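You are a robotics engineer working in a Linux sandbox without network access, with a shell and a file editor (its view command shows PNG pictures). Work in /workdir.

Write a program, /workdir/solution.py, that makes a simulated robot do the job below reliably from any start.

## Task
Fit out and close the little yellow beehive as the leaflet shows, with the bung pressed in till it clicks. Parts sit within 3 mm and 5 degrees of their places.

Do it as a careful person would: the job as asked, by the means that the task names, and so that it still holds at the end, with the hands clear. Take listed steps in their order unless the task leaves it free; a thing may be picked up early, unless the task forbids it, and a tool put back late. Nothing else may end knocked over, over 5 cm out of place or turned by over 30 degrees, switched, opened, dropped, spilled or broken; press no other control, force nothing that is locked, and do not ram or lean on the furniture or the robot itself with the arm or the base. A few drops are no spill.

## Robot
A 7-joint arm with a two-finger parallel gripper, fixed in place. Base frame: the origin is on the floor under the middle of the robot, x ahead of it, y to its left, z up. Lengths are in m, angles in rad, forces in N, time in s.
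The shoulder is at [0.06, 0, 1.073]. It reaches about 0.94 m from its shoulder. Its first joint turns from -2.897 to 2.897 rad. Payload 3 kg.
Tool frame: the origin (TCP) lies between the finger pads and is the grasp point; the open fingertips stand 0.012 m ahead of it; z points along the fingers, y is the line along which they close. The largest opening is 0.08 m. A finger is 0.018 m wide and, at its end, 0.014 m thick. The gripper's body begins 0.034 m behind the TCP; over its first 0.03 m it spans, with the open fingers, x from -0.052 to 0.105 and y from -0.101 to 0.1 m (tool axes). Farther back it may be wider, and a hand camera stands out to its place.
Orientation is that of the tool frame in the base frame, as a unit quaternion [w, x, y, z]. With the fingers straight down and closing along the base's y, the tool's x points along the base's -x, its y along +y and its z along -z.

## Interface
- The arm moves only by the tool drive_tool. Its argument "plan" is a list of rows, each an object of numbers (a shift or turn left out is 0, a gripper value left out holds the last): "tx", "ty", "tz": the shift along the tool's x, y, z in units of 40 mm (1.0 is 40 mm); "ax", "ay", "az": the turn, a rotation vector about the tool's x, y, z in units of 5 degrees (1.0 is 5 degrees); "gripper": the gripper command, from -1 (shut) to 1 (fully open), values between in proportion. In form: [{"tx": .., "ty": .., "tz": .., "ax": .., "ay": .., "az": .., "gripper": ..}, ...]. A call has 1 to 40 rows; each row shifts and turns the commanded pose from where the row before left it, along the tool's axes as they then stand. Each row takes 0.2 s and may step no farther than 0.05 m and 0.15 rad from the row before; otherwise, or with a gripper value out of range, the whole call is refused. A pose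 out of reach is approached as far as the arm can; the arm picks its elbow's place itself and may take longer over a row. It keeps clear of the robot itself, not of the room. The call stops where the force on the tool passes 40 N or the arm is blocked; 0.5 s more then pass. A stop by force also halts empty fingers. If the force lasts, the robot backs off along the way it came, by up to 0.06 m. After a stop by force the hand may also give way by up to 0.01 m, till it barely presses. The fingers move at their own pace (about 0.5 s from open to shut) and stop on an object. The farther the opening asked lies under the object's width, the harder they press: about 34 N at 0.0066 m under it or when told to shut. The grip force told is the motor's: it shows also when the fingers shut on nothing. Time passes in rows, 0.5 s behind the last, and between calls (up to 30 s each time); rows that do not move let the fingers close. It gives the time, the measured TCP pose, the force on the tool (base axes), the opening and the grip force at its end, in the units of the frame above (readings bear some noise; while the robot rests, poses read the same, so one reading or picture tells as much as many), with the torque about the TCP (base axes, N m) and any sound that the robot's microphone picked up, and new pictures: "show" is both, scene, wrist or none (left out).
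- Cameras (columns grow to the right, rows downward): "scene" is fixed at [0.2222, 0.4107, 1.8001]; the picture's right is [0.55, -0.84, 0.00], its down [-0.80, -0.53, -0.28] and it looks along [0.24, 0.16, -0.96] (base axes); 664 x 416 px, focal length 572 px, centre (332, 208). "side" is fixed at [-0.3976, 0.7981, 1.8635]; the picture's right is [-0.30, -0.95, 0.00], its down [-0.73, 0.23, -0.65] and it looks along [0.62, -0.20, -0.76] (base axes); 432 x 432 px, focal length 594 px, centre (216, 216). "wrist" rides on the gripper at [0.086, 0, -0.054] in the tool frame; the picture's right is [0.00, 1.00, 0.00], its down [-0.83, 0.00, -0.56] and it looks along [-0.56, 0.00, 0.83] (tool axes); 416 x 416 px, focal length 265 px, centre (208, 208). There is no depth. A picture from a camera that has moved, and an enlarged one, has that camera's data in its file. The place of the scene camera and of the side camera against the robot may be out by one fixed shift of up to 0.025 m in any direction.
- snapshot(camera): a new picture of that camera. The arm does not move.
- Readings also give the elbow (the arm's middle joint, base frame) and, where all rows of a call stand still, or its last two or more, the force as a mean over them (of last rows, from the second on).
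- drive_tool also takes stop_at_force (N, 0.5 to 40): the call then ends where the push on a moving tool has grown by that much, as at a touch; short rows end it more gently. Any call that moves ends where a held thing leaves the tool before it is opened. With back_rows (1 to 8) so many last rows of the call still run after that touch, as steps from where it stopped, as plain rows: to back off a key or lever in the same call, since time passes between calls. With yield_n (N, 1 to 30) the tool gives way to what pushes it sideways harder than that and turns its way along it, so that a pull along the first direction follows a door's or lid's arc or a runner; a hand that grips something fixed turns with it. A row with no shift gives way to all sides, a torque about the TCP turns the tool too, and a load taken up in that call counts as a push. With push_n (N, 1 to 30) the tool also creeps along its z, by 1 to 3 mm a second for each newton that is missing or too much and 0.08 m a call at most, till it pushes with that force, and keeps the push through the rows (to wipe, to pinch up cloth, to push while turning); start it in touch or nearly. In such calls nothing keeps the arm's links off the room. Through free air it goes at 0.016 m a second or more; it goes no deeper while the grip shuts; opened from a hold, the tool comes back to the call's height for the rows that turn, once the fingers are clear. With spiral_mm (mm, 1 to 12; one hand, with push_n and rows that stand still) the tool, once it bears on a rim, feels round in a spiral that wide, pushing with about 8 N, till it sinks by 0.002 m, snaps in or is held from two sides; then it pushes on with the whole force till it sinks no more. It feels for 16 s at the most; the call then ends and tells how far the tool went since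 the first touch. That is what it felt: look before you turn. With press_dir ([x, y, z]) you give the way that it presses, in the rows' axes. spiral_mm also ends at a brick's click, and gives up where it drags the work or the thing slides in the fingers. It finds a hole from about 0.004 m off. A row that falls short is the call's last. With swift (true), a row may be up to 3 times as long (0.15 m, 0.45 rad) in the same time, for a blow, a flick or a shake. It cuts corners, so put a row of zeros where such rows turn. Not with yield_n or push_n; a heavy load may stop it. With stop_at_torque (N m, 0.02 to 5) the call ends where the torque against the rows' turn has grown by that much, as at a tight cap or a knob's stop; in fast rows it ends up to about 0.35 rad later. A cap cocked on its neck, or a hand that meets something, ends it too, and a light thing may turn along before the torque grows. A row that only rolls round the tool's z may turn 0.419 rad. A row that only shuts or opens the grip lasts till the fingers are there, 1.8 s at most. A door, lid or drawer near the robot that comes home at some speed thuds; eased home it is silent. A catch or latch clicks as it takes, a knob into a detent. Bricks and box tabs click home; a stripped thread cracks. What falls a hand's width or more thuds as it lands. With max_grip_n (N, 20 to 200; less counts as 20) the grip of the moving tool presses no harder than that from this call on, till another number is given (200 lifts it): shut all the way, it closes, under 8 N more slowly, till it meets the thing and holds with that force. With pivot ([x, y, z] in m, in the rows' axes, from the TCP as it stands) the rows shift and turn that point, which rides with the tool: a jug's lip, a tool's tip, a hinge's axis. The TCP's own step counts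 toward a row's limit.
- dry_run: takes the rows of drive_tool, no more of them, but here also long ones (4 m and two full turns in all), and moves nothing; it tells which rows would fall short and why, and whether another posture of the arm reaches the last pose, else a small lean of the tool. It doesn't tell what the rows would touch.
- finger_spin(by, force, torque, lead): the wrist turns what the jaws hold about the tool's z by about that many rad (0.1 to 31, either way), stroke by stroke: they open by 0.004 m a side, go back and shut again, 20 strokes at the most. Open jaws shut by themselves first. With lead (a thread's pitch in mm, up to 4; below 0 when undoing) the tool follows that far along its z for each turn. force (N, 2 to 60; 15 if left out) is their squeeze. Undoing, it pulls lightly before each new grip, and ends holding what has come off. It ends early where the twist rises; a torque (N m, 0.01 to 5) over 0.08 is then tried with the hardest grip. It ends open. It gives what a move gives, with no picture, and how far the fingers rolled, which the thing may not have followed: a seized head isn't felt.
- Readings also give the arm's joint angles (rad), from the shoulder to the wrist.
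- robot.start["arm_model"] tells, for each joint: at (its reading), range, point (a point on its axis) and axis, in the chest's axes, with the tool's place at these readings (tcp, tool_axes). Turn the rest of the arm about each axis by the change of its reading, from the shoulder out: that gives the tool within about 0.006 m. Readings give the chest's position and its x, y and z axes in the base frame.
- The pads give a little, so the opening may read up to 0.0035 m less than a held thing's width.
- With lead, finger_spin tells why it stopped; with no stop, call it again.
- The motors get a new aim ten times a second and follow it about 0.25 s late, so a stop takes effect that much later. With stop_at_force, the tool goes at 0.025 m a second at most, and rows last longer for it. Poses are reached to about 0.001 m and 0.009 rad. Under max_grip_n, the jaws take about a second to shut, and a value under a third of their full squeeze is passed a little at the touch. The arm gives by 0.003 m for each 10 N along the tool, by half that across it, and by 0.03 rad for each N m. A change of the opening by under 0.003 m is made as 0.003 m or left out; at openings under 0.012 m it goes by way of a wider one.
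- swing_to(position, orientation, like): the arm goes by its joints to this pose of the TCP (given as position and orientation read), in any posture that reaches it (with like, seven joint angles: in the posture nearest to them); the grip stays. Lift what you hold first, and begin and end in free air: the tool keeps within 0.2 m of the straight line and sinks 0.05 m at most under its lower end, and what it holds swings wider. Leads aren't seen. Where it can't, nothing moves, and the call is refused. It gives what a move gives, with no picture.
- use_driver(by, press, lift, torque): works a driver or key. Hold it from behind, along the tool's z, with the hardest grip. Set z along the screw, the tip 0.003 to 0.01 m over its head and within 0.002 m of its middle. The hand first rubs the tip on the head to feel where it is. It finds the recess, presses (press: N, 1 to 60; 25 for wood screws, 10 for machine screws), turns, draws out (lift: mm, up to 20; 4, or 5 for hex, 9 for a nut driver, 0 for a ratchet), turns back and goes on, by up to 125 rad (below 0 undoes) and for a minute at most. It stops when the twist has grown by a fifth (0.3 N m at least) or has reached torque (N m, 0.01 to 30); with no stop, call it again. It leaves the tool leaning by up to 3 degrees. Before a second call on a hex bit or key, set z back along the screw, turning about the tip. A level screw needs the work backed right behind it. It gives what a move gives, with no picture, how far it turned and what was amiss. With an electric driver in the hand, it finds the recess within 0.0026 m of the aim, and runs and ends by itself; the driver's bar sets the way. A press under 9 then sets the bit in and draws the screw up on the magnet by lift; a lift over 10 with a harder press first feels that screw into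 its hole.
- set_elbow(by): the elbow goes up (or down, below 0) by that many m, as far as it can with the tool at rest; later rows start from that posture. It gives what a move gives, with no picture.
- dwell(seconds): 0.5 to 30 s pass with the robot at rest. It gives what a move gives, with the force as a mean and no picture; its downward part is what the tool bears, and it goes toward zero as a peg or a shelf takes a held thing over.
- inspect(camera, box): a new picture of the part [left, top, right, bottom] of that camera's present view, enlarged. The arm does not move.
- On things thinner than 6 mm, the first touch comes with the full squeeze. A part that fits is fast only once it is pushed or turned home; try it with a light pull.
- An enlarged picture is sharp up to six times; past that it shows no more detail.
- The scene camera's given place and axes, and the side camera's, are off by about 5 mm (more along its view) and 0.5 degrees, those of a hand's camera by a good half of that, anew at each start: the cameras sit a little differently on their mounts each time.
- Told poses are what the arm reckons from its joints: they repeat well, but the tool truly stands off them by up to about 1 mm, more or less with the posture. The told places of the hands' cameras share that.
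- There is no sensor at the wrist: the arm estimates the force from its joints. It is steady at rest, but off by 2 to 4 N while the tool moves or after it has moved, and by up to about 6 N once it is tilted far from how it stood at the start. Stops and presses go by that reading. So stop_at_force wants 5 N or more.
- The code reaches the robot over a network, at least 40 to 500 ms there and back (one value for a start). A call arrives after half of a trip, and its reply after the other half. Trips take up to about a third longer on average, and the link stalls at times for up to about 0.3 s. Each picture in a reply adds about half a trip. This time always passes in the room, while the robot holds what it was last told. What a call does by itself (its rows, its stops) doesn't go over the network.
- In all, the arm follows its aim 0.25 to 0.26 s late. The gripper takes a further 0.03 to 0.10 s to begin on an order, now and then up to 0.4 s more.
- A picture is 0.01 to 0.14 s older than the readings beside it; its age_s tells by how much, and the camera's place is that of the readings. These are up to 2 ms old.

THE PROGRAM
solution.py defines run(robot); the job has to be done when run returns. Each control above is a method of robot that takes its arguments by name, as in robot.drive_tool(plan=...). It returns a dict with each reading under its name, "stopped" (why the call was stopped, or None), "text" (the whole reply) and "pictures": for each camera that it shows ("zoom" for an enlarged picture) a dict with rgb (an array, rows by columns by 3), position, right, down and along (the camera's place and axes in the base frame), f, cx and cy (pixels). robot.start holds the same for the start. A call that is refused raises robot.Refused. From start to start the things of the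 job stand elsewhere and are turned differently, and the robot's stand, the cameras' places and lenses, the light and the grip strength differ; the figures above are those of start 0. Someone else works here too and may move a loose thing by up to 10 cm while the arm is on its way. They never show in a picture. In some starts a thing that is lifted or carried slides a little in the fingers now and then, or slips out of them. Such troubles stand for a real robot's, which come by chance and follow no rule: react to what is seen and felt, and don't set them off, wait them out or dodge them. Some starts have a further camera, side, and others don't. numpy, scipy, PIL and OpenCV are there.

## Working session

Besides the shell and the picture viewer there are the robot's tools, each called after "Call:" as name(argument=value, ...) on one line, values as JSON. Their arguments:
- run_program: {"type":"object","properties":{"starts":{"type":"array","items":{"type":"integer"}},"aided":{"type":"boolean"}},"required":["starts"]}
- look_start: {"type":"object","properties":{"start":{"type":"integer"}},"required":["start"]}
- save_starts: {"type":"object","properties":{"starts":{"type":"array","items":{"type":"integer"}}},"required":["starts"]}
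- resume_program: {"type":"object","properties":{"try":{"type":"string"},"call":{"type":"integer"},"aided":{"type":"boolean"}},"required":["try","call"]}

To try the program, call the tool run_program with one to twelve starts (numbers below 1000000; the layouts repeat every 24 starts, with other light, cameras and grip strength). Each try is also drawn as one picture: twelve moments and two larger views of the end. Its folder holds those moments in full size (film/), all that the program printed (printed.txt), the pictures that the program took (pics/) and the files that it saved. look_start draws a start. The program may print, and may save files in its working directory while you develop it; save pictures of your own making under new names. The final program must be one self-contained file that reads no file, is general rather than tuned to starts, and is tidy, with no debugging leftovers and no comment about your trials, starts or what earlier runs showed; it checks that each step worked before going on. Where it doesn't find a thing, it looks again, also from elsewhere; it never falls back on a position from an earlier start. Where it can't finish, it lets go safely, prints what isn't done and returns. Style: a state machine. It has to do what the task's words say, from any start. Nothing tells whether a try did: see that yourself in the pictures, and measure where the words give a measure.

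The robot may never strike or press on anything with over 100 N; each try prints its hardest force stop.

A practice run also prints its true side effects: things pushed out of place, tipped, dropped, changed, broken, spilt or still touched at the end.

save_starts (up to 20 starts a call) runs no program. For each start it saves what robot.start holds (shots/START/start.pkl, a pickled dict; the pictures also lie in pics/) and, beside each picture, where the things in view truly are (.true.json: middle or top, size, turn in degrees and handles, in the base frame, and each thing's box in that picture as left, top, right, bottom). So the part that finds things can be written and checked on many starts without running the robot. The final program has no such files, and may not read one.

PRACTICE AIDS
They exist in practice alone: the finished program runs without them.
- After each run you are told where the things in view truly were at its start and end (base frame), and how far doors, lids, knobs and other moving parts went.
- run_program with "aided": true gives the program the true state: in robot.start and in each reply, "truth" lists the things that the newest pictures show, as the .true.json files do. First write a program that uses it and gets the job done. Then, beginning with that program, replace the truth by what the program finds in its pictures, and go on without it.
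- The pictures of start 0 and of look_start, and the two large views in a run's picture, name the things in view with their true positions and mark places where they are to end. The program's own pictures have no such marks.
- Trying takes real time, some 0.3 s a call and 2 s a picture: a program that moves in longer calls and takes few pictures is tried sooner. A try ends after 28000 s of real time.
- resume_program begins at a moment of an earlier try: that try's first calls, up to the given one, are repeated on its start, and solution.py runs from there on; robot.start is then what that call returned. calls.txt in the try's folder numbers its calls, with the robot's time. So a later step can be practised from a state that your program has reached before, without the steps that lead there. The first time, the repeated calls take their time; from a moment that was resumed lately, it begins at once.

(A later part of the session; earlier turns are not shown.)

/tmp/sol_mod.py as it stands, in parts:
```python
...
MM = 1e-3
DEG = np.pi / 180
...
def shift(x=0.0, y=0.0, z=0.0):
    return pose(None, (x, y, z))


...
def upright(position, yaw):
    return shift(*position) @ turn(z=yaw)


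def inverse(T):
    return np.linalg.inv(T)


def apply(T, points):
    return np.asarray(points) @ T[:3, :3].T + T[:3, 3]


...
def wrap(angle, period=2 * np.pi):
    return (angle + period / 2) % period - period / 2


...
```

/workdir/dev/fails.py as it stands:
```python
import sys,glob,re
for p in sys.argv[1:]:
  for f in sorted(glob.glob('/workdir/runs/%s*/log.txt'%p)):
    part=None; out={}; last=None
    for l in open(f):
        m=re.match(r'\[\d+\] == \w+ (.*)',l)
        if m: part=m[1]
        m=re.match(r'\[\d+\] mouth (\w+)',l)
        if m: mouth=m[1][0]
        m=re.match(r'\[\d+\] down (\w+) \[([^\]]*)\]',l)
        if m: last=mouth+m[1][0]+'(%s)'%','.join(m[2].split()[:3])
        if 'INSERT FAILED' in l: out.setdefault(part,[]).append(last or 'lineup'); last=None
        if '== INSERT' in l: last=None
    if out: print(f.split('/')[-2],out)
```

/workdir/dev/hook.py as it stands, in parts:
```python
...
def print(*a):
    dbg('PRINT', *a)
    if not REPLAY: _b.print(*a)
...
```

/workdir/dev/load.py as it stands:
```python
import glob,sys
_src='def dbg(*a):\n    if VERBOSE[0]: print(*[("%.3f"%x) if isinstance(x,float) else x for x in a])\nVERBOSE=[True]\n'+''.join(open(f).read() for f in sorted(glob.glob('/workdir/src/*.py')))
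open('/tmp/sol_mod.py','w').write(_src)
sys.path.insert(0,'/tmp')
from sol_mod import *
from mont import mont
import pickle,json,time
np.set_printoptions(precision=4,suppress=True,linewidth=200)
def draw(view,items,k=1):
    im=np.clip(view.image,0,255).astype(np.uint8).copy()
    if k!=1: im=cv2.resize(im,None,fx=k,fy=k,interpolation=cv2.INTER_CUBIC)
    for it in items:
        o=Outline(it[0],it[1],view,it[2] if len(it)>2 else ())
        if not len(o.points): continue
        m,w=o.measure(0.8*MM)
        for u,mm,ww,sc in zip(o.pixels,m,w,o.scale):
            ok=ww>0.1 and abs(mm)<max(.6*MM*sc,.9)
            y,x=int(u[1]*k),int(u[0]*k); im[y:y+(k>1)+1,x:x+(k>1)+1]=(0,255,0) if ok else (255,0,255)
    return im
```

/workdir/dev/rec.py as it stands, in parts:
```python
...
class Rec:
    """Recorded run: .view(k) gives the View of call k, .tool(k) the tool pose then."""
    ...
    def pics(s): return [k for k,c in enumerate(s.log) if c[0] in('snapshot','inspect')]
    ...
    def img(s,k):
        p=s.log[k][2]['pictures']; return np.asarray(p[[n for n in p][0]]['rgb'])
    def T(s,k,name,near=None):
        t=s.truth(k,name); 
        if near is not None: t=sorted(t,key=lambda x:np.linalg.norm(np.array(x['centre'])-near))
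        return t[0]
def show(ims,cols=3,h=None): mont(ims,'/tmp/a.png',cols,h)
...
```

```bash
cd /workdir/dev; time PYTHONPATH=.:$PYTHONPATH timeout 560 python t_plan.py 2>&1 | tail -40 | cut -c1-260
```

```text
0 excl 8(0.3)|feed 8(0.3)|1 4 drop14(2.2)|2 0(1.0)|3 -4(1.2)|4 -8 drop14(2.4)|bloc 28(1.3)|boar 12 a11 s0(2.5)|bung 0(0.4)|boar 4(0.0)|roof 8(0.4) 5.9
2 excl 12(0.1)|feed 8(0.3)|1 8 drop14(1.8)|2 8(0.6)|3 8(1.1)|4 -8 drop14(2.5)|bloc 28(1.8)|boar 16(1.9)|bung 0(0.8)|boar 4(0.0)|roof 8(0.4) 6.0
4 excl 8(0.2)|feed 24(3.7)|1 0 drop14(1.9)|2 0(0.7)|3 0(0.6)|4 4 drop14(1.6)|bloc 8 TO w50 [-150. -125.] y90 lean0/0(0.9)|bloc 20(3.0)|boar 8(0.6)|bung -8(2.6)|boar 4(0.0)|roof 8(0.3) 25.1
5 excl 8(0.3)|feed 12(0.4)|1 8 drop14(2.0)|2 4(0.9)|3 0(1.2)|4 -4 drop14(2.3)|CLEAR by 514 hold -8 TO w12 [-0.  0.] y4 lean0/0(0.8)|bloc 44 TO w55 [225.  50.] y45 lean0/0(6.8)|bloc 32(2.5)|boar 12 a11 s0(2.0)|bung 0(0.4)|boar 4(0.0)|roof 8(0.4) 22.2
7 excl 12(0.6)|feed 8(0.2)|1 8 drop14(2.2)|2 8(0.8)|3 8(0.8)|4 8 drop14(1.9)|bloc 20(3.5)|boar 4(0.2)|bung 0(0.4)|boar 4(0.2)|roof 8(0.4) 7.0
9 excl 12(0.5)|feed 0(0.7)|1 8 drop14(2.2)|2 4(0.9)|3 -4(1.1)|4 -8 drop14(2.5)|bloc -24 TO w50 [ 325. -125.] y135 lean0/0(3.1)|bloc 16(5.6)|boar 0(0.4)|bung 0(0.4)|boar 0(0.5)|roof 16(0.4) 57.3
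11 excl 12(0.6)|feed 8(0.3)|1 8 drop14(1.7)|2 8(0.4)|3 8(0.6)|4 8 drop14(2.1)|bloc 24(2.9)|boar 24(0.8)|bung -12(1.9)|boar 4(0.0)|roof 8(0.4) 4.9
25 excl 12(0.1)|feed 8(0.4)|1 0 drop14(2.2)|2 0(0.6)|3 4(0.4)|4 8 drop14(1.4)|bloc 20(4.6)|boar 12(0.8)|bung 0(0.7)|boar 4(0.2)|roof 12(0.3) 5.7
27 excl 12(0.1)|feed 8(0.3)|1 8 drop14(1.7)|2 8(0.4)|3 4(0.7)|4 8 drop14(2.0)|bloc 28(2.3)|boar 12(0.6)|bung 16(2.9)|boar 4(0.0)|roof 8(0.4) 6.2
30 excl 12(0.2)|feed 8(0.3)|1 8 drop14(1.7)|2 8(0.3)|3 8(0.5)|4 4 drop14(1.9)|CLEAR by 532 hold -8 TO w12 [-0.  0.] y-3 lean0/0(0.7)|bloc 48 TO w54 [225.  50.] y89 lean0/0(5.3)|bloc 28(2.0)|boar 12(0.2)|bung 0(0.4)|boar 4(0.1)|roof 8(0.5) 22.7
32 excl 12(0.0)|feed 20(2.4)|1 8 drop14(1.9)|2 8(0.9)|3 -8(1.4)|4 -12 drop14(2.7)|bloc 24 TO w24 [250. -75.] y45 lean0/0(2.9)|bloc 28(1.6)|boar 16(1.9)|bung 0(0.4)|boar 4(0.0)|roof 8(0.5) 8.2
34 excl 12(0.0)|feed 12(0.4)|1 0 drop14(2.2)|2 0(0.7)|3 0(0.6)|4 0 drop14(1.6)|bloc -16 a0 s20 TO w24 [-200.   25.] y135 lean0/0(2.6)|bloc 20(3.0)|boar 0(0.4)|bung 16(1.5)|boar 4(0.2)|roof 16(0.6) 8.2
real	3m0.167s
user	3m0.145s
sys	0m0.072s
```

Call:
run_program(starts=[97,102,103,104,105,106,107])

```text
start 97: the program ran to its end; ended at 962 s after 497 calls; force stops 0; side effects: none; picture: runs/041_start97/film.png
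truly, at the start (base frame, m): comb frame middle [0.344, 0.506, 0.797], turned 136.0 degrees; comb frame middle [0.31, 0.539, 0.797], turned 136.0 degrees; comb frame middle [0.276, 0.571, 0.797], turned 136.0 degrees; comb frame middle [0.242, 0.604, 0.797], turned 136.0 degrees; queen excluder middle [0.464, 0.627, 0.789], turned 132.0 degrees; bee feeder middle [0.389, 0.668, 0.784], turned 127.0 degrees; entrance block middle [0.107, 0.577, 0.751], turned 10.0 degrees; crown board middle [0.64, 0.194, 0.75], turned 135.0 degrees; hive roof middle [0.792, 0.261, 0.768], turned 131.0 degrees; feed hole bung middle [0.271, 0.721, 0.749], turned 46.0 degrees; beehive leaflet middle [0.33, 0.259, 0.873], turned 135.0 degrees; mating hive body middle [0.511, 0.441, 0.79], turned 135.0 degrees; frame holder middle [0.293, 0.555, 0.79], turned 136.0 degrees
truly, at the end (base frame, m): comb frame middle [0.557, 0.371, 0.797], turned 135.0 degrees; comb frame middle [0.532, 0.393, 0.797], turned 135.0 degrees; comb frame middle [0.508, 0.419, 0.797], turned 135.0 degrees; comb frame middle [0.484, 0.443, 0.797], turned 135.0 degrees; queen excluder middle [0.466, 0.459, 0.794], turned 135.0 degrees; bee feeder middle [0.447, 0.479, 0.794], turned 135.0 degrees; entrance block middle [0.572, 0.457, 0.761], turned -45.0 degrees; crown board middle [0.5, 0.428, 0.85], turned 135.0 degrees; hive roof middle [0.5, 0.427, 0.858], turned 135.0 degrees; feed hole bung middle [0.5, 0.428, 0.849], turned 47.0 degrees; beehive leaflet middle [0.33, 0.259, 0.873], turned 135.0 degrees; mating hive body middle [0.512, 0.44, 0.79], turned 135.0 degrees; frame holder middle [0.294, 0.554, 0.79], turned 136.0 degrees; excluder holder middle [0.463, 0.628, 0.751], turned 132.0 degrees

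start 102: the program ran to its end; ended at 1365 s after 734 calls; force stops 1, the hardest at 40 N; side effects: none; picture: runs/041_start102/film.png
truly, at the start (base frame, m): comb frame middle [0.511, 0.484, 0.797], turned -46.0 degrees; comb frame middle [0.544, 0.451, 0.797], turned -46.0 degrees; comb frame middle [0.577, 0.417, 0.797], turned -46.0 degrees; comb frame middle [0.61, 0.384, 0.797], turned -46.0 degrees; queen excluder middle [0.415, 0.351, 0.789], turned -69.0 degrees; bee feeder middle [0.531, 0.293, 0.784], turned -151.0 degrees; entrance block middle [0.705, 0.505, 0.751], turned 143.0 degrees; crown board middle [0.183, 0.81, 0.75], turned -42.0 degrees; hive roof middle [0.099, 0.662, 0.768], turned -48.0 degrees; feed hole bung middle [0.438, 0.248, 0.749], turned 71.0 degrees; excluder holder middle [0.415, 0.349, 0.751], turned -69.0 degrees
truly, at the end (base frame, m): comb frame middle [0.293, 0.619, 0.797], turned -45.0 degrees; comb frame middle [0.317, 0.595, 0.797], turned -45.0 degrees; comb frame middle [0.341, 0.572, 0.797], turned -45.0 degrees; comb frame middle [0.366, 0.548, 0.797], turned -45.0 degrees; queen excluder middle [0.381, 0.53, 0.794], turned -45.0 degrees; bee feeder middle [0.401, 0.512, 0.794], turned 135.0 degrees; entrance block middle [0.276, 0.532, 0.763], turned -45.0 degrees; crown board middle [0.35, 0.563, 0.85], turned -45.0 degrees; hive roof middle [0.348, 0.563, 0.858], turned -45.0 degrees; feed hole bung middle [0.35, 0.563, 0.849], turned 71.0 degrees; mating hive body middle [0.337, 0.55, 0.79], turned -45.0 degrees; excluder holder middle [0.415, 0.349, 0.751], turned -69.0 degrees; beehive leaflet middle [0.519, 0.731, 0.873], turned -45.0 degrees; frame holder middle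 [0.56, 0.433, 0.79], turned -45.0 degrees

start 103: the program ran to its end; ended at 1542 s after 706 calls; force stops 0; side effects: none; picture: runs/041_start103/film.png
truly, at the start (base frame, m): comb frame middle [0.654, 0.325, 0.797], turned -43.0 degrees; comb frame middle [0.688, 0.293, 0.797], turned -43.0 degrees; comb frame middle [0.722, 0.261, 0.797], turned -43.0 degrees; comb frame middle [0.757, 0.229, 0.797], turned -43.0 degrees; queen excluder middle [0.542, 0.238, 0.789], turned -44.0 degrees; bee feeder middle [0.61, 0.196, 0.784], turned -41.0 degrees; entrance block middle [0.552, 0.111, 0.751], turned 61.0 degrees; crown board middle [0.35, 0.654, 0.75], turned -45.0 degrees; hive roof middle [0.212, 0.559, 0.768], turned -49.0 degrees; feed hole bung middle [0.657, 0.065, 0.749], turned -128.0 degrees; mating hive body middle [0.479, 0.408, 0.79], turned -45.0 degrees; excluder holder middle [0.544, 0.237, 0.751], turned -44.0 degrees; frame holder middle [0.705, 0.277, 0.79], turned -43.0 degrees
truly, at the end (base frame, m): comb frame middle [0.434, 0.478, 0.797], turned -45.0 degrees; comb frame middle [0.459, 0.454, 0.797], turned -45.0 degrees; comb frame middle [0.483, 0.43, 0.797], turned -45.0 degrees; comb frame middle [0.506, 0.405, 0.797], turned -45.0 degrees; queen excluder middle [0.523, 0.388, 0.794], turned -45.0 degrees; bee feeder middle [0.542, 0.369, 0.794], turned -45.0 degrees; entrance block middle [0.419, 0.391, 0.761], turned 135.0 degrees; crown board middle [0.493, 0.42, 0.85], turned -45.0 degrees; hive roof middle [0.493, 0.42, 0.858], turned -45.0 degrees; feed hole bung middle [0.493, 0.42, 0.849], turned -128.0 degrees; mating hive body middle [0.479, 0.408, 0.79], turned -45.0 degrees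; excluder holder middle [0.544, 0.237, 0.751], turned -43.0 degrees; frame holder middle [0.706, 0.278, 0.79], turned -43.0 degrees; beehive leaflet middle [0.66, 0.589, 0.873], turned -45.0 degrees

start 104: the program ran to its end; ended at 900 s after 510 calls; force stops 2, the hardest at 40 N; side effects: none; picture: runs/041_start104/film.png
truly, at the start (base frame, m): comb frame middle [0.664, 0.488, 0.797], turned -45.0 degrees; comb frame middle [0.698, 0.455, 0.797], turned -45.0 degrees; comb frame middle [0.731, 0.422, 0.797], turned -45.0 degrees; comb frame middle [0.764, 0.389, 0.797], turned -45.0 degrees; queen excluder middle [0.556, 0.395, 0.789], turned -53.0 degrees; bee feeder middle [0.822, 0.345, 0.784], turned -18.0 degrees; entrance block middle [0.629, 0.342, 0.751], turned 35.0 degrees; crown board middle [0.35, 0.795, 0.75], turned -45.0 degrees; hive roof middle [0.214, 0.711, 0.768], turned -49.0 degrees; feed hole bung middle [0.567, 0.271, 0.749], turned -107.0 degrees
truly, at the end (base frame, m): comb frame middle [0.435, 0.62, 0.797], turned -45.0 degrees; comb frame middle [0.458, 0.595, 0.797], turned -45.0 degrees; comb frame middle [0.482, 0.571, 0.797], turned -45.0 degrees; comb frame middle [0.507, 0.547, 0.797], turned -45.0 degrees; queen excluder middle [0.525, 0.53, 0.794], turned -45.0 degrees; bee feeder middle [0.543, 0.511, 0.794], turned -45.0 degrees; entrance block middle [0.419, 0.533, 0.761], turned 135.0 degrees; crown board middle [0.493, 0.564, 0.85], turned -45.0 degrees; hive roof middle [0.492, 0.563, 0.858], turned -45.0 degrees; feed hole bung middle [0.493, 0.564, 0.849], turned -107.0 degrees; mating hive body middle [0.479, 0.55, 0.79], turned -45.0 degrees; excluder holder middle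 [0.557, 0.393, 0.751], turned -53.0 degrees; beehive leaflet middle [0.66, 0.731, 0.873], turned -45.0 degrees; frame holder middle [0.714, 0.438, 0.79], turned -45.0 degrees

start 105: the program ran to its end; ended at 1186 s after 605 calls; force stops 0; side effects: none; picture: runs/041_start105/film.png
truly, at the start (base frame, m): comb frame middle [0.735, 0.276, 0.797], turned -45.0 degrees; comb frame middle [0.768, 0.243, 0.797], turned -45.0 degrees; comb frame middle [0.802, 0.21, 0.797], turned -45.0 degrees; comb frame middle [0.835, 0.176, 0.797], turned -45.0 degrees; queen excluder middle [0.636, 0.174, 0.789], turned -42.0 degrees; bee feeder middle [0.446, 0.247, 0.784], turned 40.0 degrees; entrance block middle [0.737, 0.138, 0.751], turned 142.0 degrees; crown board middle [0.421, 0.583, 0.75], turned -45.0 degrees; hive roof middle [0.304, 0.448, 0.768], turned -47.0 degrees; feed hole bung middle [0.74, -0.028, 0.749], turned 87.0 degrees
truly, at the end (base frame, m): comb frame middle [0.504, 0.407, 0.797], turned -45.0 degrees; comb frame middle [0.529, 0.383, 0.797], turned -45.0 degrees; comb frame middle [0.554, 0.359, 0.797], turned -45.0 degrees; comb frame middle [0.578, 0.335, 0.797], turned -45.0 degrees; queen excluder middle [0.595, 0.318, 0.794], turned -45.0 degrees; bee feeder middle [0.613, 0.299, 0.794], turned -45.0 degrees; entrance block middle [0.489, 0.32, 0.761], turned 135.0 degrees; crown board middle [0.563, 0.35, 0.85], turned -46.0 degrees; hive roof middle [0.561, 0.351, 0.858], turned -46.0 degrees; feed hole bung middle [0.563, 0.35, 0.849], turned 86.0 degrees; mating hive body middle [0.549, 0.338, 0.79], turned -45.0 degrees; excluder holder middle [0.636, 0.174, 0.751], turned -42.0 degrees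; beehive leaflet middle [0.731, 0.519, 0.873], turned -45.0 degrees; frame holder middle [0.785, 0.227, 0.79], turned -45.0 degrees

start 106: the program ran to its end; ended at 1038 s after 559 calls; force stops 1, the hardest at 60 N; side effects: none; picture: runs/041_start106/film.png
truly, at the start (base frame, m): comb frame middle [0.346, 0.5, 0.797], turned 135.0 degrees; comb frame middle [0.313, 0.533, 0.797], turned 135.0 degrees; comb frame middle [0.28, 0.567, 0.797], turned 135.0 degrees; comb frame middle [0.247, 0.6, 0.797], turned 135.0 degrees; queen excluder middle [0.453, 0.602, 0.789], turned 134.0 degrees; bee feeder middle [0.593, 0.595, 0.784], turned -138.0 degrees; entrance block middle [0.367, 0.634, 0.751], turned -153.0 degrees; crown board middle [0.674, 0.072, 0.75], turned -93.0 degrees; hive roof middle [0.787, 0.296, 0.768], turned 130.0 degrees; feed hole bung middle [0.403, 0.736, 0.749], turned -108.0 degrees; beehive leaflet middle [0.298, 0.297, 0.873], turned 136.0 degrees; frame holder middle [0.297, 0.55, 0.79], turned 135.0 degrees
truly, at the end (base frame, m): comb frame middle [0.553, 0.374, 0.797], turned 135.0 degrees; comb frame middle [0.528, 0.398, 0.797], turned 135.0 degrees; comb frame middle [0.504, 0.422, 0.797], turned 135.0 degrees; comb frame middle [0.48, 0.446, 0.797], turned 135.0 degrees; queen excluder middle [0.463, 0.463, 0.794], turned 135.0 degrees; bee feeder middle [0.443, 0.484, 0.794], turned 136.0 degrees; entrance block middle [0.568, 0.46, 0.761], turned 135.0 degrees; crown board middle [0.495, 0.43, 0.85], turned -45.0 degrees; hive roof middle [0.496, 0.43, 0.858], turned 134.0 degrees; feed hole bung middle [0.495, 0.43, 0.849], turned -123.0 degrees; beehive leaflet middle [0.298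, 0.297, 0.873], turned 136.0 degrees; mating hive body middle [0.508, 0.443, 0.79], turned 135.0 degrees; frame holder middle [0.297, 0.55, 0.79], turned 135.0 degrees; excluder holder middle [0.452, 0.603, 0.751], turned 133.0 degrees

start 107: the program ran to its end; ended at 1007 s after 533 calls; force stops 0; side effects: none; picture: runs/041_start107/film.png
truly, at the start (base frame, m): comb frame middle [0.645, 0.497, 0.797], turned -50.0 degrees; comb frame middle [0.675, 0.461, 0.797], turned -50.0 degrees; comb frame middle [0.704, 0.425, 0.797], turned -50.0 degrees; comb frame middle [0.734, 0.388, 0.797], turned -50.0 degrees; queen excluder middle [0.52, 0.356, 0.789], turned -28.0 degrees; bee feeder middle [0.588, 0.289, 0.784], turned 152.0 degrees; entrance block middle [0.692, 0.265, 0.751], turned 70.0 degrees; crown board middle [0.332, 0.801, 0.75], turned -46.0 degrees; hive roof middle [0.218, 0.693, 0.768], turned -45.0 degrees; feed hole bung middle [0.791, 0.342, 0.749], turned 57.0 degrees
truly, at the end (base frame, m): comb frame middle [0.435, 0.619, 0.797], turned -45.0 degrees; comb frame middle [0.459, 0.595, 0.797], turned -45.0 degrees; comb frame middle [0.483, 0.571, 0.797], turned -45.0 degrees; comb frame middle [0.507, 0.547, 0.797], turned -45.0 degrees; queen excluder middle [0.524, 0.529, 0.794], turned -45.0 degrees; bee feeder middle [0.543, 0.511, 0.794], turned 135.0 degrees; entrance block middle [0.419, 0.533, 0.761], turned -45.0 degrees; crown board middle [0.492, 0.563, 0.85], turned -45.0 degrees; hive roof middle [0.493, 0.562, 0.858], turned -46.0 degrees; feed hole bung middle [0.492, 0.563, 0.849], turned 56.0 degrees; mating hive body middle [0.479, 0.55, 0.79], turned -45.0 degrees; frame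 holder middle [0.69, 0.443, 0.79], turned -50.0 degrees; beehive leaflet middle [0.66, 0.731, 0.873], turned -45.0 degrees; excluder holder middle [0.522, 0.355, 0.751], turned -29.0 degrees
```

```bash
cd /workdir/dev; python ev.py 041; python fails.py 041; grep -h "STOP" ../runs/041_start10[246]/log.txt | grep -v "changed by as much\|left the tool" | cut -c1-250; grep -n "CHECK entrance" ../runs/041*/log.txt | cut -c1-200
```

```text
041_start97 498  HELD1@237 HELD1@473
041_start102 735  REVIEW feeder 0@26 SLIPPED@133 CLEARING!@312 SLIPPED@375 FOUND!@390 FOUND!@399 HELD1@420 INSERT FAILED@436 INSERT FAILED@445 INSERT FAILED@459 INSERT FAILED@474 INSERT FAILED@483 HELD1@488 OFFSEAT!@653 HELD1@714
041_start103 707  HELD1@57 HELD1@193 INSERT FAILED@200 INSERT FAILED@205 INSERT FAILED@210 INSERT FAILED@215 HELD1@220 INSERT FAILED@223 INSERT FAILED@228 HELD1@235 HELD1@239 HELD1@243 INSERT FAILED@256 HELD1@261 HELD1@264 INSERT FAILED@277 SLIPPED@306 FOUND!@321 HELD1@629 OFFSEAT!@654 FOUND!@668 HELD1@684
041_start104 511  HELD1@46
041_start105 606  SLIPPED@128 SLIPPED@149 FOUND!@164 REVIEW entrance block@350 HELD1@401 INSERT FAILED@410 OFFSEAT!@568
041_start106 560  HELD1@174 HELD1@378 OFFSEAT!@459 FOUND!@473
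041_start107 534  OFFSEAT!@438 FOUND!@452
041_start102 {'entrance block': ['TF(-0.4,-0.7,3.3)', 'FF(-0.1,0.4,13.8)', 'TF(0.4,-0.1,6.3)', 'TF(-1.1,0.3,6.6)', 'FF(0.2,0.3,12.9)']}
041_start103 {'comb frame 2': ['lineup', 'lineup', 'lineup', 'lineup', 'lineup', 'lineup', 'TF(0.4,0.2,10.6)', 'TF(0.6,-1.2,6.9)']}
041_start105 {'entrance block': ['TF(-0.1,0.4,4.4)']}
[668]    STOP stopped in row 2: the force on the tool passed its limit at 40 N (the readings are from after the stop); the commanded pose is now the measured one [0.3854, 0.5298, 0.8588] [-0.2, 0.5, 2.7]
[248]    STOP stopped in row 1: the force on the tool passed its limit at 40 N (the readings are from after the stop); the commanded pose is now the measured one [0.4819, 0.5697, 0.8353] [1.9, 0.5, -0.5]
[483]    STOP stopped in row 1: the force on the tool passed its limit at 40 N (the readings are from after the stop); the commanded pose is now the measured one [0.2138, 0.7118, 0.7907] [-0.1, 1.2, 0.5]
[442]    STOP stopped in row 16: the force on the tool passed its limit at 60 N (the readings are from after the stop); the commanded pose is now the measured one [0.4989, 0.4235, 0.8604] [-3.8, -0.7, 3.1]
../runs/041_start102/log.txt:393:[505] == CHECK entrance block
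../runs/041_start102/log.txt:396:[508] CHECK entrance block 0.634 [-0.7  0.9  0.  -0.   0.   0.1] rival 0.709 [-0.1 -3.4  3.  -6.   0.  -0.1]
../runs/041_start102/log.txt:399:[510] CHECK entrance block 0.477 [ 0.3  0.6  0.  -0.   0.   0.3] rival 0.651 [-0.3 -3.1  2.  -6.5  0.1  0.1]
../runs/041_start102/log.txt:402:[513] CHECK entrance block 0.454 [ 0.6  0.5  0.  -0.   0.   0.2] rival 0.513 [-0.3 -3.1  2.  -6.7 -0.7 -0.2]
../runs/041_start103/log.txt:375:[500] == CHECK entrance block
../runs/041_start103/log.txt:378:[503] CHECK entrance block 0.725 [ 0.  -0.1  0.  -0.  -0.   0. ] rival 0.726 [ 0.1  0.3 -0.9 -0.2 -0.5 -0.1]
../runs/041_start104/log.txt:250:[367] == CHECK entrance block
../runs/041_start104/log.txt:253:[370] CHECK entrance block 0.826 [-0.4  0.3  0.  -0.  -0.  -0.2] rival 0.839 [-0.  -0.4  1.  -0.7 -0.3 -0.4]
../runs/041_start105/log.txt:318:[426] == CHECK entrance block
../runs/041_start105/log.txt:321:[429] CHECK entrance block 0.959 [-0.1 -0.7 -0.  -0.  -0.  -0.2] rival 0.949 [-0.5  0.1 -1.   0.8  0.4 -0.1]
../runs/041_start106/log.txt:246:[346] == CHECK entrance block
../runs/041_start106/log.txt:249:[349] CHECK entrance block 0.987 [ 0.3 -0.4 -0.   0.   0.  -0.4] rival 0.953 [ 0.7  0.3 -0.8  0.8 -0.4 -0.5]
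../runs/041_start107/log.txt:230:[335] == CHECK entrance block
../runs/041_start107/log.txt:233:[338] CHECK entrance block 0.846 [-0.6 -0.   0.  -0.1 -0.   0.2] rival 0.855 [-0.9  0.2 -1.3 -1.   0.   0.3]
../runs/041_start97/log.txt:235:[346] == CHECK entrance block
../runs/041_start97/log.txt:238:[349] CHECK entrance block 0.290 [-0.9  3.2  0.   0.  -0.   2.5] rival 0.272 [-1.9 -2.3  4.7  0.3  0.   0. ]
../runs/041_start97/log.txt:241:[352] CHECK entrance block 0.495 [-0.5 -0.3  0.  -0.  -0.1 -0.5] rival 0.610 [2.3 0.  6.5 0.6 0.4 0.1]
../runs/041_start97/log.txt:244:[354] CHECK entrance block 0.568 [-0.5 -0.4  0.   0.  -0.2 -0.7] rival 0.635 [2.4 0.1 6.6 0.6 0.3 0.1]
```

```bash
cd /workdir/dev; ./rng 041_start102 414 514 130 | grep -v "STATE\|cand\|travel\|== INSERT\|STOP\|held 0.000\|INSERT FAILED"; cat > /tmp/x.py <<'EOF'
from rec import *
r=Rec('041_start102'); r2=Rec('041_start97')
ks=[419,420,440,488,508,510,513]
show([r.img(k) for k in ks]+[r2.img(k) for k in (349,352,354)],4,330)
EOF
PYTHONPATH=.:$PYTHONPATH python /tmp/x.py
```

```text
[420] HELD1 0.861 [ 0.9 0.1 0.3 0 -4.8 0 ]
[420] follow hive body 0.893 [-0.3 -0.7 0.1 0.1 0 -0.1] seen 0.398
[423] held 0.923 [ 1.1 0 0.7 0.4 -4.7 0 ]
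[423] follow hive body 0.973 [-0.1 0.2 0 0 0 0 ] seen 0.407
[433] mouth True [-0.3 -0.7 7.8 -0.1 0 -0.1]
[434] down False [-0.4 -0.7 3.3 -0.1 0 -0.1] [1.3 0.7 1.2]
[441] held 0.918 [ 1. -0.1 0.4 0.6 -4.7 0.1]
[441] follow hive body 0.958 [ 0.1 -0.1 0 0 0 0 ] seen 0.407
[443] mouth False [-0.1 0.4 13.8 -0.2 0.2 0 ]
[443] down False [-0.1 0.4 13.8 -0.2 0.2 0 ] [-0.4 -1.1 0.8]
[450] held 0.948 [ 1.1 -0.2 0.3 0.5 -4.7 0.1]
[450] follow hive body 0.925 [-0.2 0.1 0.1 0 0 0 ] seen 0.420
[456] mouth True [ 0.5 -0.1 8. -0.2 0.2 0 ]
[457] down False [ 0.4 -0.1 6.3 -0.1 0 -0.1] [ 0.7 -0.6 0.5]
[464] held 0.950 [ 1.2 -0.1 0.7 0.5 -4.8 0.1]
[464] follow hive body 0.889 [ 0.1 0.4 -0.2 0 0 0 ] seen 0.466
[471] mouth True [-1.1 0 7.7 -0.1 -0.1 -0.1]
[472] down False [-1.1 0.3 6.6 -0.2 0 -0.1] [2. 2. 2.5]
[479] held 0.950 [ 1.1 0.1 1. 0.3 -4.8 0 ]
[479] follow hive body 0.919 [ 0.1 -0.1 -0.1 0 0 0 ] seen 0.410
[481] mouth False [ 0.2 0.3 12.9 -0.2 -0.1 0 ]
[481] down False [ 0.2 0.3 12.9 -0.2 -0.1 0 ] [ 1.6 -1.4 2. ]
[488] HELD1 0.932 [ 1.7 0.1 1.6 0.3 -9.9 0 ]
[488] follow hive body 0.925 [-0.1 0 0.1 0 0 0 ] seen 0.459
[492] held 0.922 [ 1.6 0.2 1.4 0.2 -9.9 -0.1]
[492] adjust hive body 0.939 [ 0.1 -0.1 0.1 0 0 0 ]
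[500] mouth True [ 0.2 -0.9 7.7 0 -0.3 -0.1]
[501] down False [ 0.3 -0.6 3.5 0 -0.3 -0.1] [-0.5 1. 1.2]
[508] follow hive body 0.833 [-0.2 0.1 0.2 0 0 0. ] seen 0.689
[508] CHECK entrance block 0.634 [-0.7 0.9 0 0 0 0.1] rival 0.709 [-0.1 -3.4 3. -6. 0 -0.1]
[510] follow hive body 0.883 [-0.1 -0.2 -0.1 -0.1 0.1 0 ] seen 0.736
[510] CHECK entrance block 0.477 [ 0.3 0.6 0 0 0 0.3] rival 0.651 [-0.3 -3.1 2. -6.5 0.1 0.1]
[513] follow hive body 0.767 [-0.2 0.2 -0.3 0 0 0 ] seen 0.434
[513] CHECK entrance block 0.454 [ 0.6 0.5 0 0 0 0.2] rival 0.513 [-0.3 -3.1 2. -6.7 -0.7 -0.2]
[513] == GLANCE frame holder
```

View /tmp/a.png

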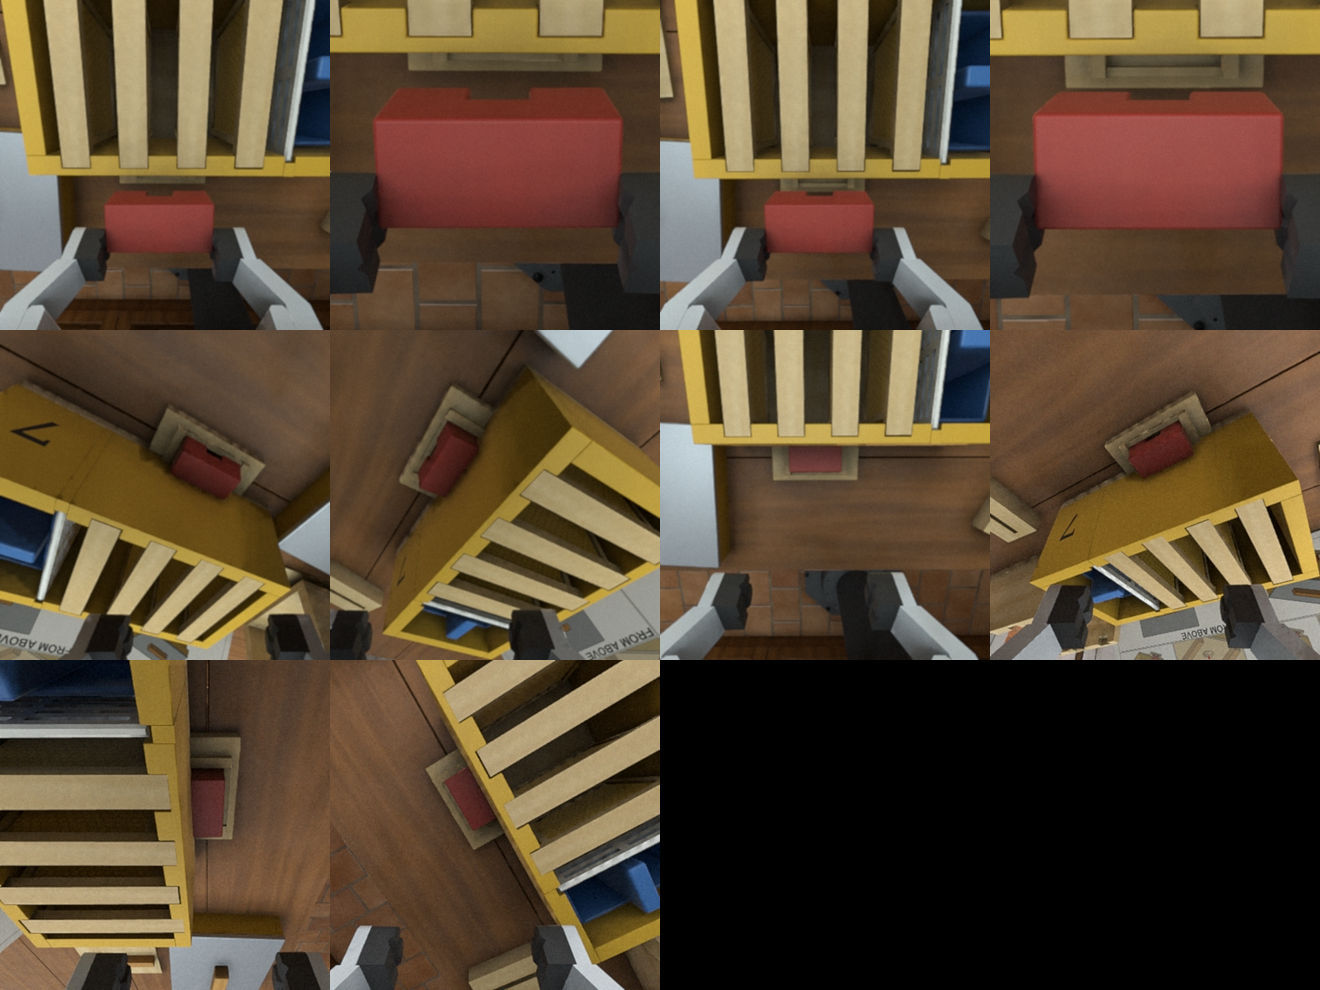

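```bash
cd /workdir/dev; cat > t_blockbias.py <<'EOF'
from rec import *
import sys
for d in sorted(sum((glob.glob('/workdir/runs/%s*'%p) for p in sys.argv[1:]),[])):
    try: r=Rec(d)
    except Exception: continue
    if not r.log[0][2].get('truth'): continue
    part=None
    for l in r.txt.split('\n'):
        m=re.match(r'\[\d+\] == \w+ (.*)',l)
        if m: part=m[1]
        m=re.match(r'\[(\d+)\] down \w+ \[([^\]]*)\]',l)
        if m and part=='entrance block':
            k=int(m[1]); est=np.array(m[2].split(),float)
            for j in range(k+1,min(k+12,len(r.log))):
                t=[x for x in r.log[j][2].get('truth') or [] if x['name']=='entrance block'] if r.log[j][0] in('snapshot','inspect') else []
                if t:
                    h=r.T(j,'mating hive body'); H=upright([*h['centre'][:2],0.74],h['yaw']*DEG)@shift(y=.018)
                    p=apply(inverse(H),t[0]['centre'])/MM-[-30,-73,21]
                    if abs(p[0])<10 and p[2]<30: print(d[-11:],k,'est',est,'true',np.round(p,1),'tilt',t[0]['tilt'],'yaw',round(wrap((t[0]['yaw']-h['yaw'])*DEG,np.pi)/DEG,1),'held' if j<k+3 else '')
                    break
EOF
PYTHONPATH=.:$PYTHONPATH python t_blockbias.py 030 031 032 033 034 035 036 039
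```

```text
032_start37 338 est [-0.3  0.   0.   0.1 -0.1  0.4] true [-0.4  0.6  0. ] tilt 0 yaw 0.0 
/033_start2 347 est [-0.5  0.5 -0.2 -0.  -0.3 -0.2] true [-0.4  0.6  0. ] tilt 0 yaw 0.0 
033_start38 392 est [0.2 0.6 0.4 0.5 0.2 0.1] true [1.  0.6 0. ] tilt 0 yaw 0.0 
033_start39 419 est [-0.4 -0.3  0.9 -0.2  0.2 -0.2] true [-0.4  0.6  0. ] tilt 0 yaw 0.0 
034_start10 353 est [-0.4  0.2 -0.2  0.   0.7  0.1] true [ 0.3 -0.2  0. ] tilt 0 yaw 0.0 
034_start11 367 est [ 0.4  0.3  5.5 -0.2 -0.  -0.1] true [1.  0.6 6. ] tilt 0 yaw 0.0 held
034_start11 379 est [-0.5 -0.3 -0.2 -0.1 -0.  -0.1] true [-0.4  0.6  0. ] tilt 0 yaw 0.0 
034_start12 323 est [ 0.2 -0.2 -0.4 -0.4  0.2 -0.5] true [-0.4  0.6  0. ] tilt 0 yaw 0.0 
034_start36 328 est [-0.  -0.7  0.3 -0.4 -0.3  0.1] true [ 0.3 -0.2  0. ] tilt 0 yaw 0.0 
/034_start4 494 est [-0.5  0.3  6.3  0.   0.1  0.2] true [-0.4  0.6  6. ] tilt 0 yaw 0.0 held
/034_start4 510 est [-0.4  0.2  6.5 -0.1 -0.1  0.2] true [-0.4  0.6  6. ] tilt 0 yaw 0.0 held
/034_start4 523 est [ 0.8 -0.1  0.5 -0.2 -0.   0.2] true [1.  0.6 0. ] tilt 0 yaw 0.0 
/034_start6 437 est [-0.1  0.3 -0.7  0.4 -0.1 -0.5] true [-0.4  0.6  0. ] tilt 0 yaw 0.0 
035_start10 355 est [ 0.  -0.3  3.2  0.   0.  -0.4] true [ 1.  -0.9  3. ] tilt 0 yaw 0.0 held
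035_start10 367 est [-0.2 -0.4  3.3 -0.1  0.1 -0.3] true [ 0.3 -1.6  3. ] tilt 0 yaw 0.0 held
035_start10 382 est [ 0.6 -0.6  6.4 -0.3  0.2 -0.2] true [ 1.  -0.9  6. ] tilt 0 yaw 0.0 held
035_start10 397 est [-1.2 -1.2  6.3 -0.4  0.1 -0.3] true [-1.1 -1.6  6. ] tilt 0 yaw 0.0 held
035_start10 412 est [-0.1  1.   0.3 -0.3  0.3 -0.1] true [ 0.3 -0.2  0. ] tilt 0 yaw 0.0 
035_start49 316 est [-0.3  0.1 -0.1 -0.1  0.1  0.2] true [-0.4  0.6  0. ] tilt 0 yaw 1.0 
035_start53 425 est [-0.7 -0.1  6.5  0.2  0.3  0.3] true [-0.  0.  6.] tilt 1 yaw 0.0 held
035_start53 437 est [-0.2  0.2  0.5  0.1 -0.1  0.2] true [-0.  0.  0.] tilt 0 yaw 0.0 
035_start55 322 est [ 0.3 -0.8  0.5  0.2  0.   0.2] true [ 0.3 -0.2  0. ] tilt 0 yaw 0.0 
035_start56 361 est [ 0.3 -0.1 -0.   0.4  0.4 -0.3] true [-0.4  0.6  0. ] tilt 0 yaw 0.0 
035_start57 376 est [-0.1  0.3  1.1  0.1  0.2  0. ] true [-0.4  0.6  0. ] tilt 0 yaw 0.0 
036_start48 652 est [ 0.   1.   0.1  0.  -0.   0.6] true [-0.4  0.6  0. ] tilt 0 yaw 0.0 
036_start50 359 est [ 0.7  0.5  0.6  0.1  0.2 -0.3] true [0.3 1.3 0. ] tilt 0 yaw 0.0 
036_start51 571 est [ 0.  -0.2  0.7  0.2  0.2  0.3] true [-0.4  0.6  0. ] tilt 0 yaw 0.0 
036_start60 451 est [-0.6  0.6  5.7  0.1  0.3 -0.1] true [-1.1  1.3  6. ] tilt 1 yaw 0.0 held
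036_start60 463 est [ 0.3 -0.4  0.2  0.2  0.  -0.1] true [ 0.3 -0.2  0. ] tilt 0 yaw 0.0 
036_start62 449 est [ 0.6  0.4  0.5  0.6  0.2 -0.2] true [1.  0.6 0. ] tilt 0 yaw 0.0 
039_start78 487 est [ 0.2  0.4  0.3 -0.2  0.2 -0.6] true [-0.4  0.6  0. ] tilt 0 yaw 0.0 
039_start79 444 est [ 0.4  0.1 -0.2  0.1 -0.2  0.1] true [0.3 1.3 0. ] tilt 0 yaw 0.0 
039_start81 496 est [-0.2 -0.3  0.5  0.   0.2 -0.5] true [-1.1  1.3  0. ] tilt 0 yaw 0.0 
039_start87 361 est [-0.  -0.1  0.2  0.1  0.1 -0. ] true [-0.4  0.6  0. ] tilt 0 yaw 0.0 
```

```bash
cd /workdir/dev; ./rng 041_start103 183 325 130 | grep -v "STATE\|cand\|travel\|== INSERT\|STOP\|held 0.000\|find"; cat > /tmp/x.py <<'EOF'
from rec import *
r=Rec('041_start103')
ks=[192,193,199,200,219,234,238,255]
ks=[min(r.pics(),key=lambda j:abs(j-k)) for k in ks]; print(ks)
show([r.img(k) for k in ks],4,330)
EOF
PYTHONPATH=.:$PYTHONPATH python /tmp/x.py
```

```text
[187] shut 15.400 [-0.04 -0.11 0.39 -0.07 0.39 -0.28] [-0.6 0.6 1. ]
[193] HELD1 0.775 [-1.2 -0.1 8.9 0.1 -7.5 -0.1]
[193] follow hive body 0.978 [ 0.1 0.2 -0.1 0 0 0 ] seen 0.720
[197] held 0.777 [-1.2 -0.1 8.9 0.1 -7.6 0 ]
[197] follow hive body 0.961 [ 0.1 0 0 0. 0 0 ] seen 0.711
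[200] held 0.753 [-1.1 -0.1 9. 0.1 -7.6 0 ]
[200] follow hive body 0.955 [-0.1 0.2 -0.2 0 0. 0 ] seen 0.648
[200] INSERT FAILED 74.315
[205] held 0.714 [-0.9 -0.2 8. 0.1 -7.6 0 ]
[205] follow hive body 0.934 [0 0.2 0.3 0 0 0 ] seen 0.654
[205] INSERT FAILED 73.332
[210] held 0.672 [-0.8 -0.2 8. 0.1 -7.6 0 ]
[210] follow hive body 0.975 [ 0.1 -0.1 -0.2 0 0. 0 ] seen 0.654
[210] INSERT FAILED 72.258
[215] held 0.703 [-0.3 -0.1 7. 0.1 -7.7 0 ]
[215] follow hive body 0.975 [0 0 0 0. 0 -0.] seen 0.654
[215] INSERT FAILED 73.288
[220] HELD1 0.712 [-2.7 0 7.7 0.1 -7.7 0 ]
[220] follow hive body 0.968 [ 0 0 0.4 0 0. 0 ] seen 0.661
[223] held 0.727 [-2.5 0 7.7 0 -7.7 0.1]
[223] follow hive body 0.969 [ 0.2 -0.1 -0.2 0 0 0 ] seen 0.664
[223] INSERT FAILED 71.827
[228] held 0.756 [-2.4 0.1 7.8 0 -7.7 0.1]
[228] follow hive body 0.947 [-0.2 0.2 0 0. 0 0 ] seen 0.664
[228] INSERT FAILED 72.948
[230] == PUT_BACK comb frame 2
[235] HELD1 0.776 [ 0.4 0.1 13.1 0 -5.6 0 ]
[235] follow frame holder 0.932 [-0.3 0.1 -0.5 0 0 0. ] seen 0.675
[239] HELD1 0.764 [ 3.4 0 15. 0.1 -3.6 -0.1]
[239] follow frame holder 0.934 [ 0.2 -0.1 -0.2 0 0 0 ] seen 0.705
[243] HELD1 0.794 [ 1.9 0 11.8 0.1 -4.6 -0.1]
[243] follow frame holder 0.939 [-0.3 0 0.1 0 0 0 ] seen 0.795
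[253] mouth True [ 0.3 -0.3 11.5 -0.2 0.2 0.4]
[254] down False [ 0.4 0.2 10.6 0.2 0.1 0.5] [-1.3 0.3 1.6]
[256] held 0.769 [ 2.4 0 13. 0.1 -4.7 -0.2]
[256] INSERT FAILED 9.618
[261] HELD1 0.734 [ 0.3 -0.1 10.7 0.2 -7.9 -0.2]
[261] follow frame holder 0.928 [-0.1 0.9 -0.1 0 0 -0.4] seen 0.800
[264] HELD1 0.758 [-3.1 0.1 14.3 0.1 -8. -0.2]
[264] follow frame holder 0.942 [-0.1 0 0.1 0 0 0 ] seen 0.719
[268] held 0.813 [-3.2 0.2 14.2 0 -8.1 -0.3]
[268] follow frame holder 0.943 [-0.1 0.1 -0.1 0 0 0. ] seen 0.719
[274] mouth True [ 0.6 0.7 11.1 0.3 0 0.3]
[275] down False [ 0.6 -1.2 6.9 -0.1 0 0.4] [-1.1 1.8 -0.3]
[277] held 0.800 [-2.9 0.1 13.3 0.1 -8.2 -0.3]
[277] INSERT FAILED 7.931
[282] held 0.864 [-2.8 -0.1 12.3 0.3 -8.3 -0.2]
[282] follow frame holder 0.940 [0 -0.5 0 0 0 0.3] seen 0.709
[288] mouth True [-0.6 0.5 11. 0.2 0.2 0.3]
[289] down False [-1. 0 1.6 0.2 0.2 0.3] [-1.8 1.8 -0.2]
[291] == CHOOSE comb frame 2
[291] plan 1.415 [0 0.4 79.6] tilt -4 entry [0 0 0. 0 0 0.] drop 0.000
[295] follow frame holder 0.839 [ 0.5 -0.1 0.1 0 0 0.2] seen 0.835
[295] follow comb frame 2 0.977 [-2.1 0 0. 0 1.2 -0.1] seen 0.640
[297] follow frame holder 0.846 [-0.3 -0.1 0.3 0 0 -0.2] seen 0.552
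[297] follow comb frame 2 0.973 [ 0 0. 0 0 0. 0.] seen 0.630
[304] shut 15.100 [ 0.02 -0.1 -0.17 0.26 -0.02 -0.25] [-0.2 1.8 0.3]
[306] SLIPPED [224. 48. 95.]
[306] == SLIPPED comb frame 2
[307] == RECOVER comb frame 2
[315] HUNT comb frame 2 [[[0.73412, 0.67756, 0.0446, 0.68423], [-0.67654, 0.73547, -0.03726, 0.29677], [-0.05805, -0.00282, 0.9983
[317] follow frame holder 0.845 [ 0.1 -0.5 -0.8 0 -0.1 0.1] seen 0.871
[319] follow frame holder 0.907 [ 0.4 1. 0.7 0 0 0 ] seen 0.918
[321] follow frame holder 0.922 [ 0.4 0.3 0 0. 0 0 ] seen 0.924
[321] singly 0.884 [0.870294492798513, 0.7841875737160441, 1.0]
[321] FOUND! 0.884 0.094 [ 229.7 48.8 14.9 1.4 0 -177.6] middle [0.6883 0.2932 0.7968] lean 1.017
[321] == CHOOSE comb frame 2
[321] plan 1.386 [0 0.4 79.6] tilt -4 entry [0 0 0. 0 0 0.] drop 0.000
[325] far comb frame 2 0.966 [ 0.2 -4. 0 0. 0 0 ] 0.944
[325] follow comb frame 2 0.944 [ 0.2 0 0. 0 0. 0 ] seen 0.640

[192, 193, 199, 200, 219, 234, 238, 255]
```

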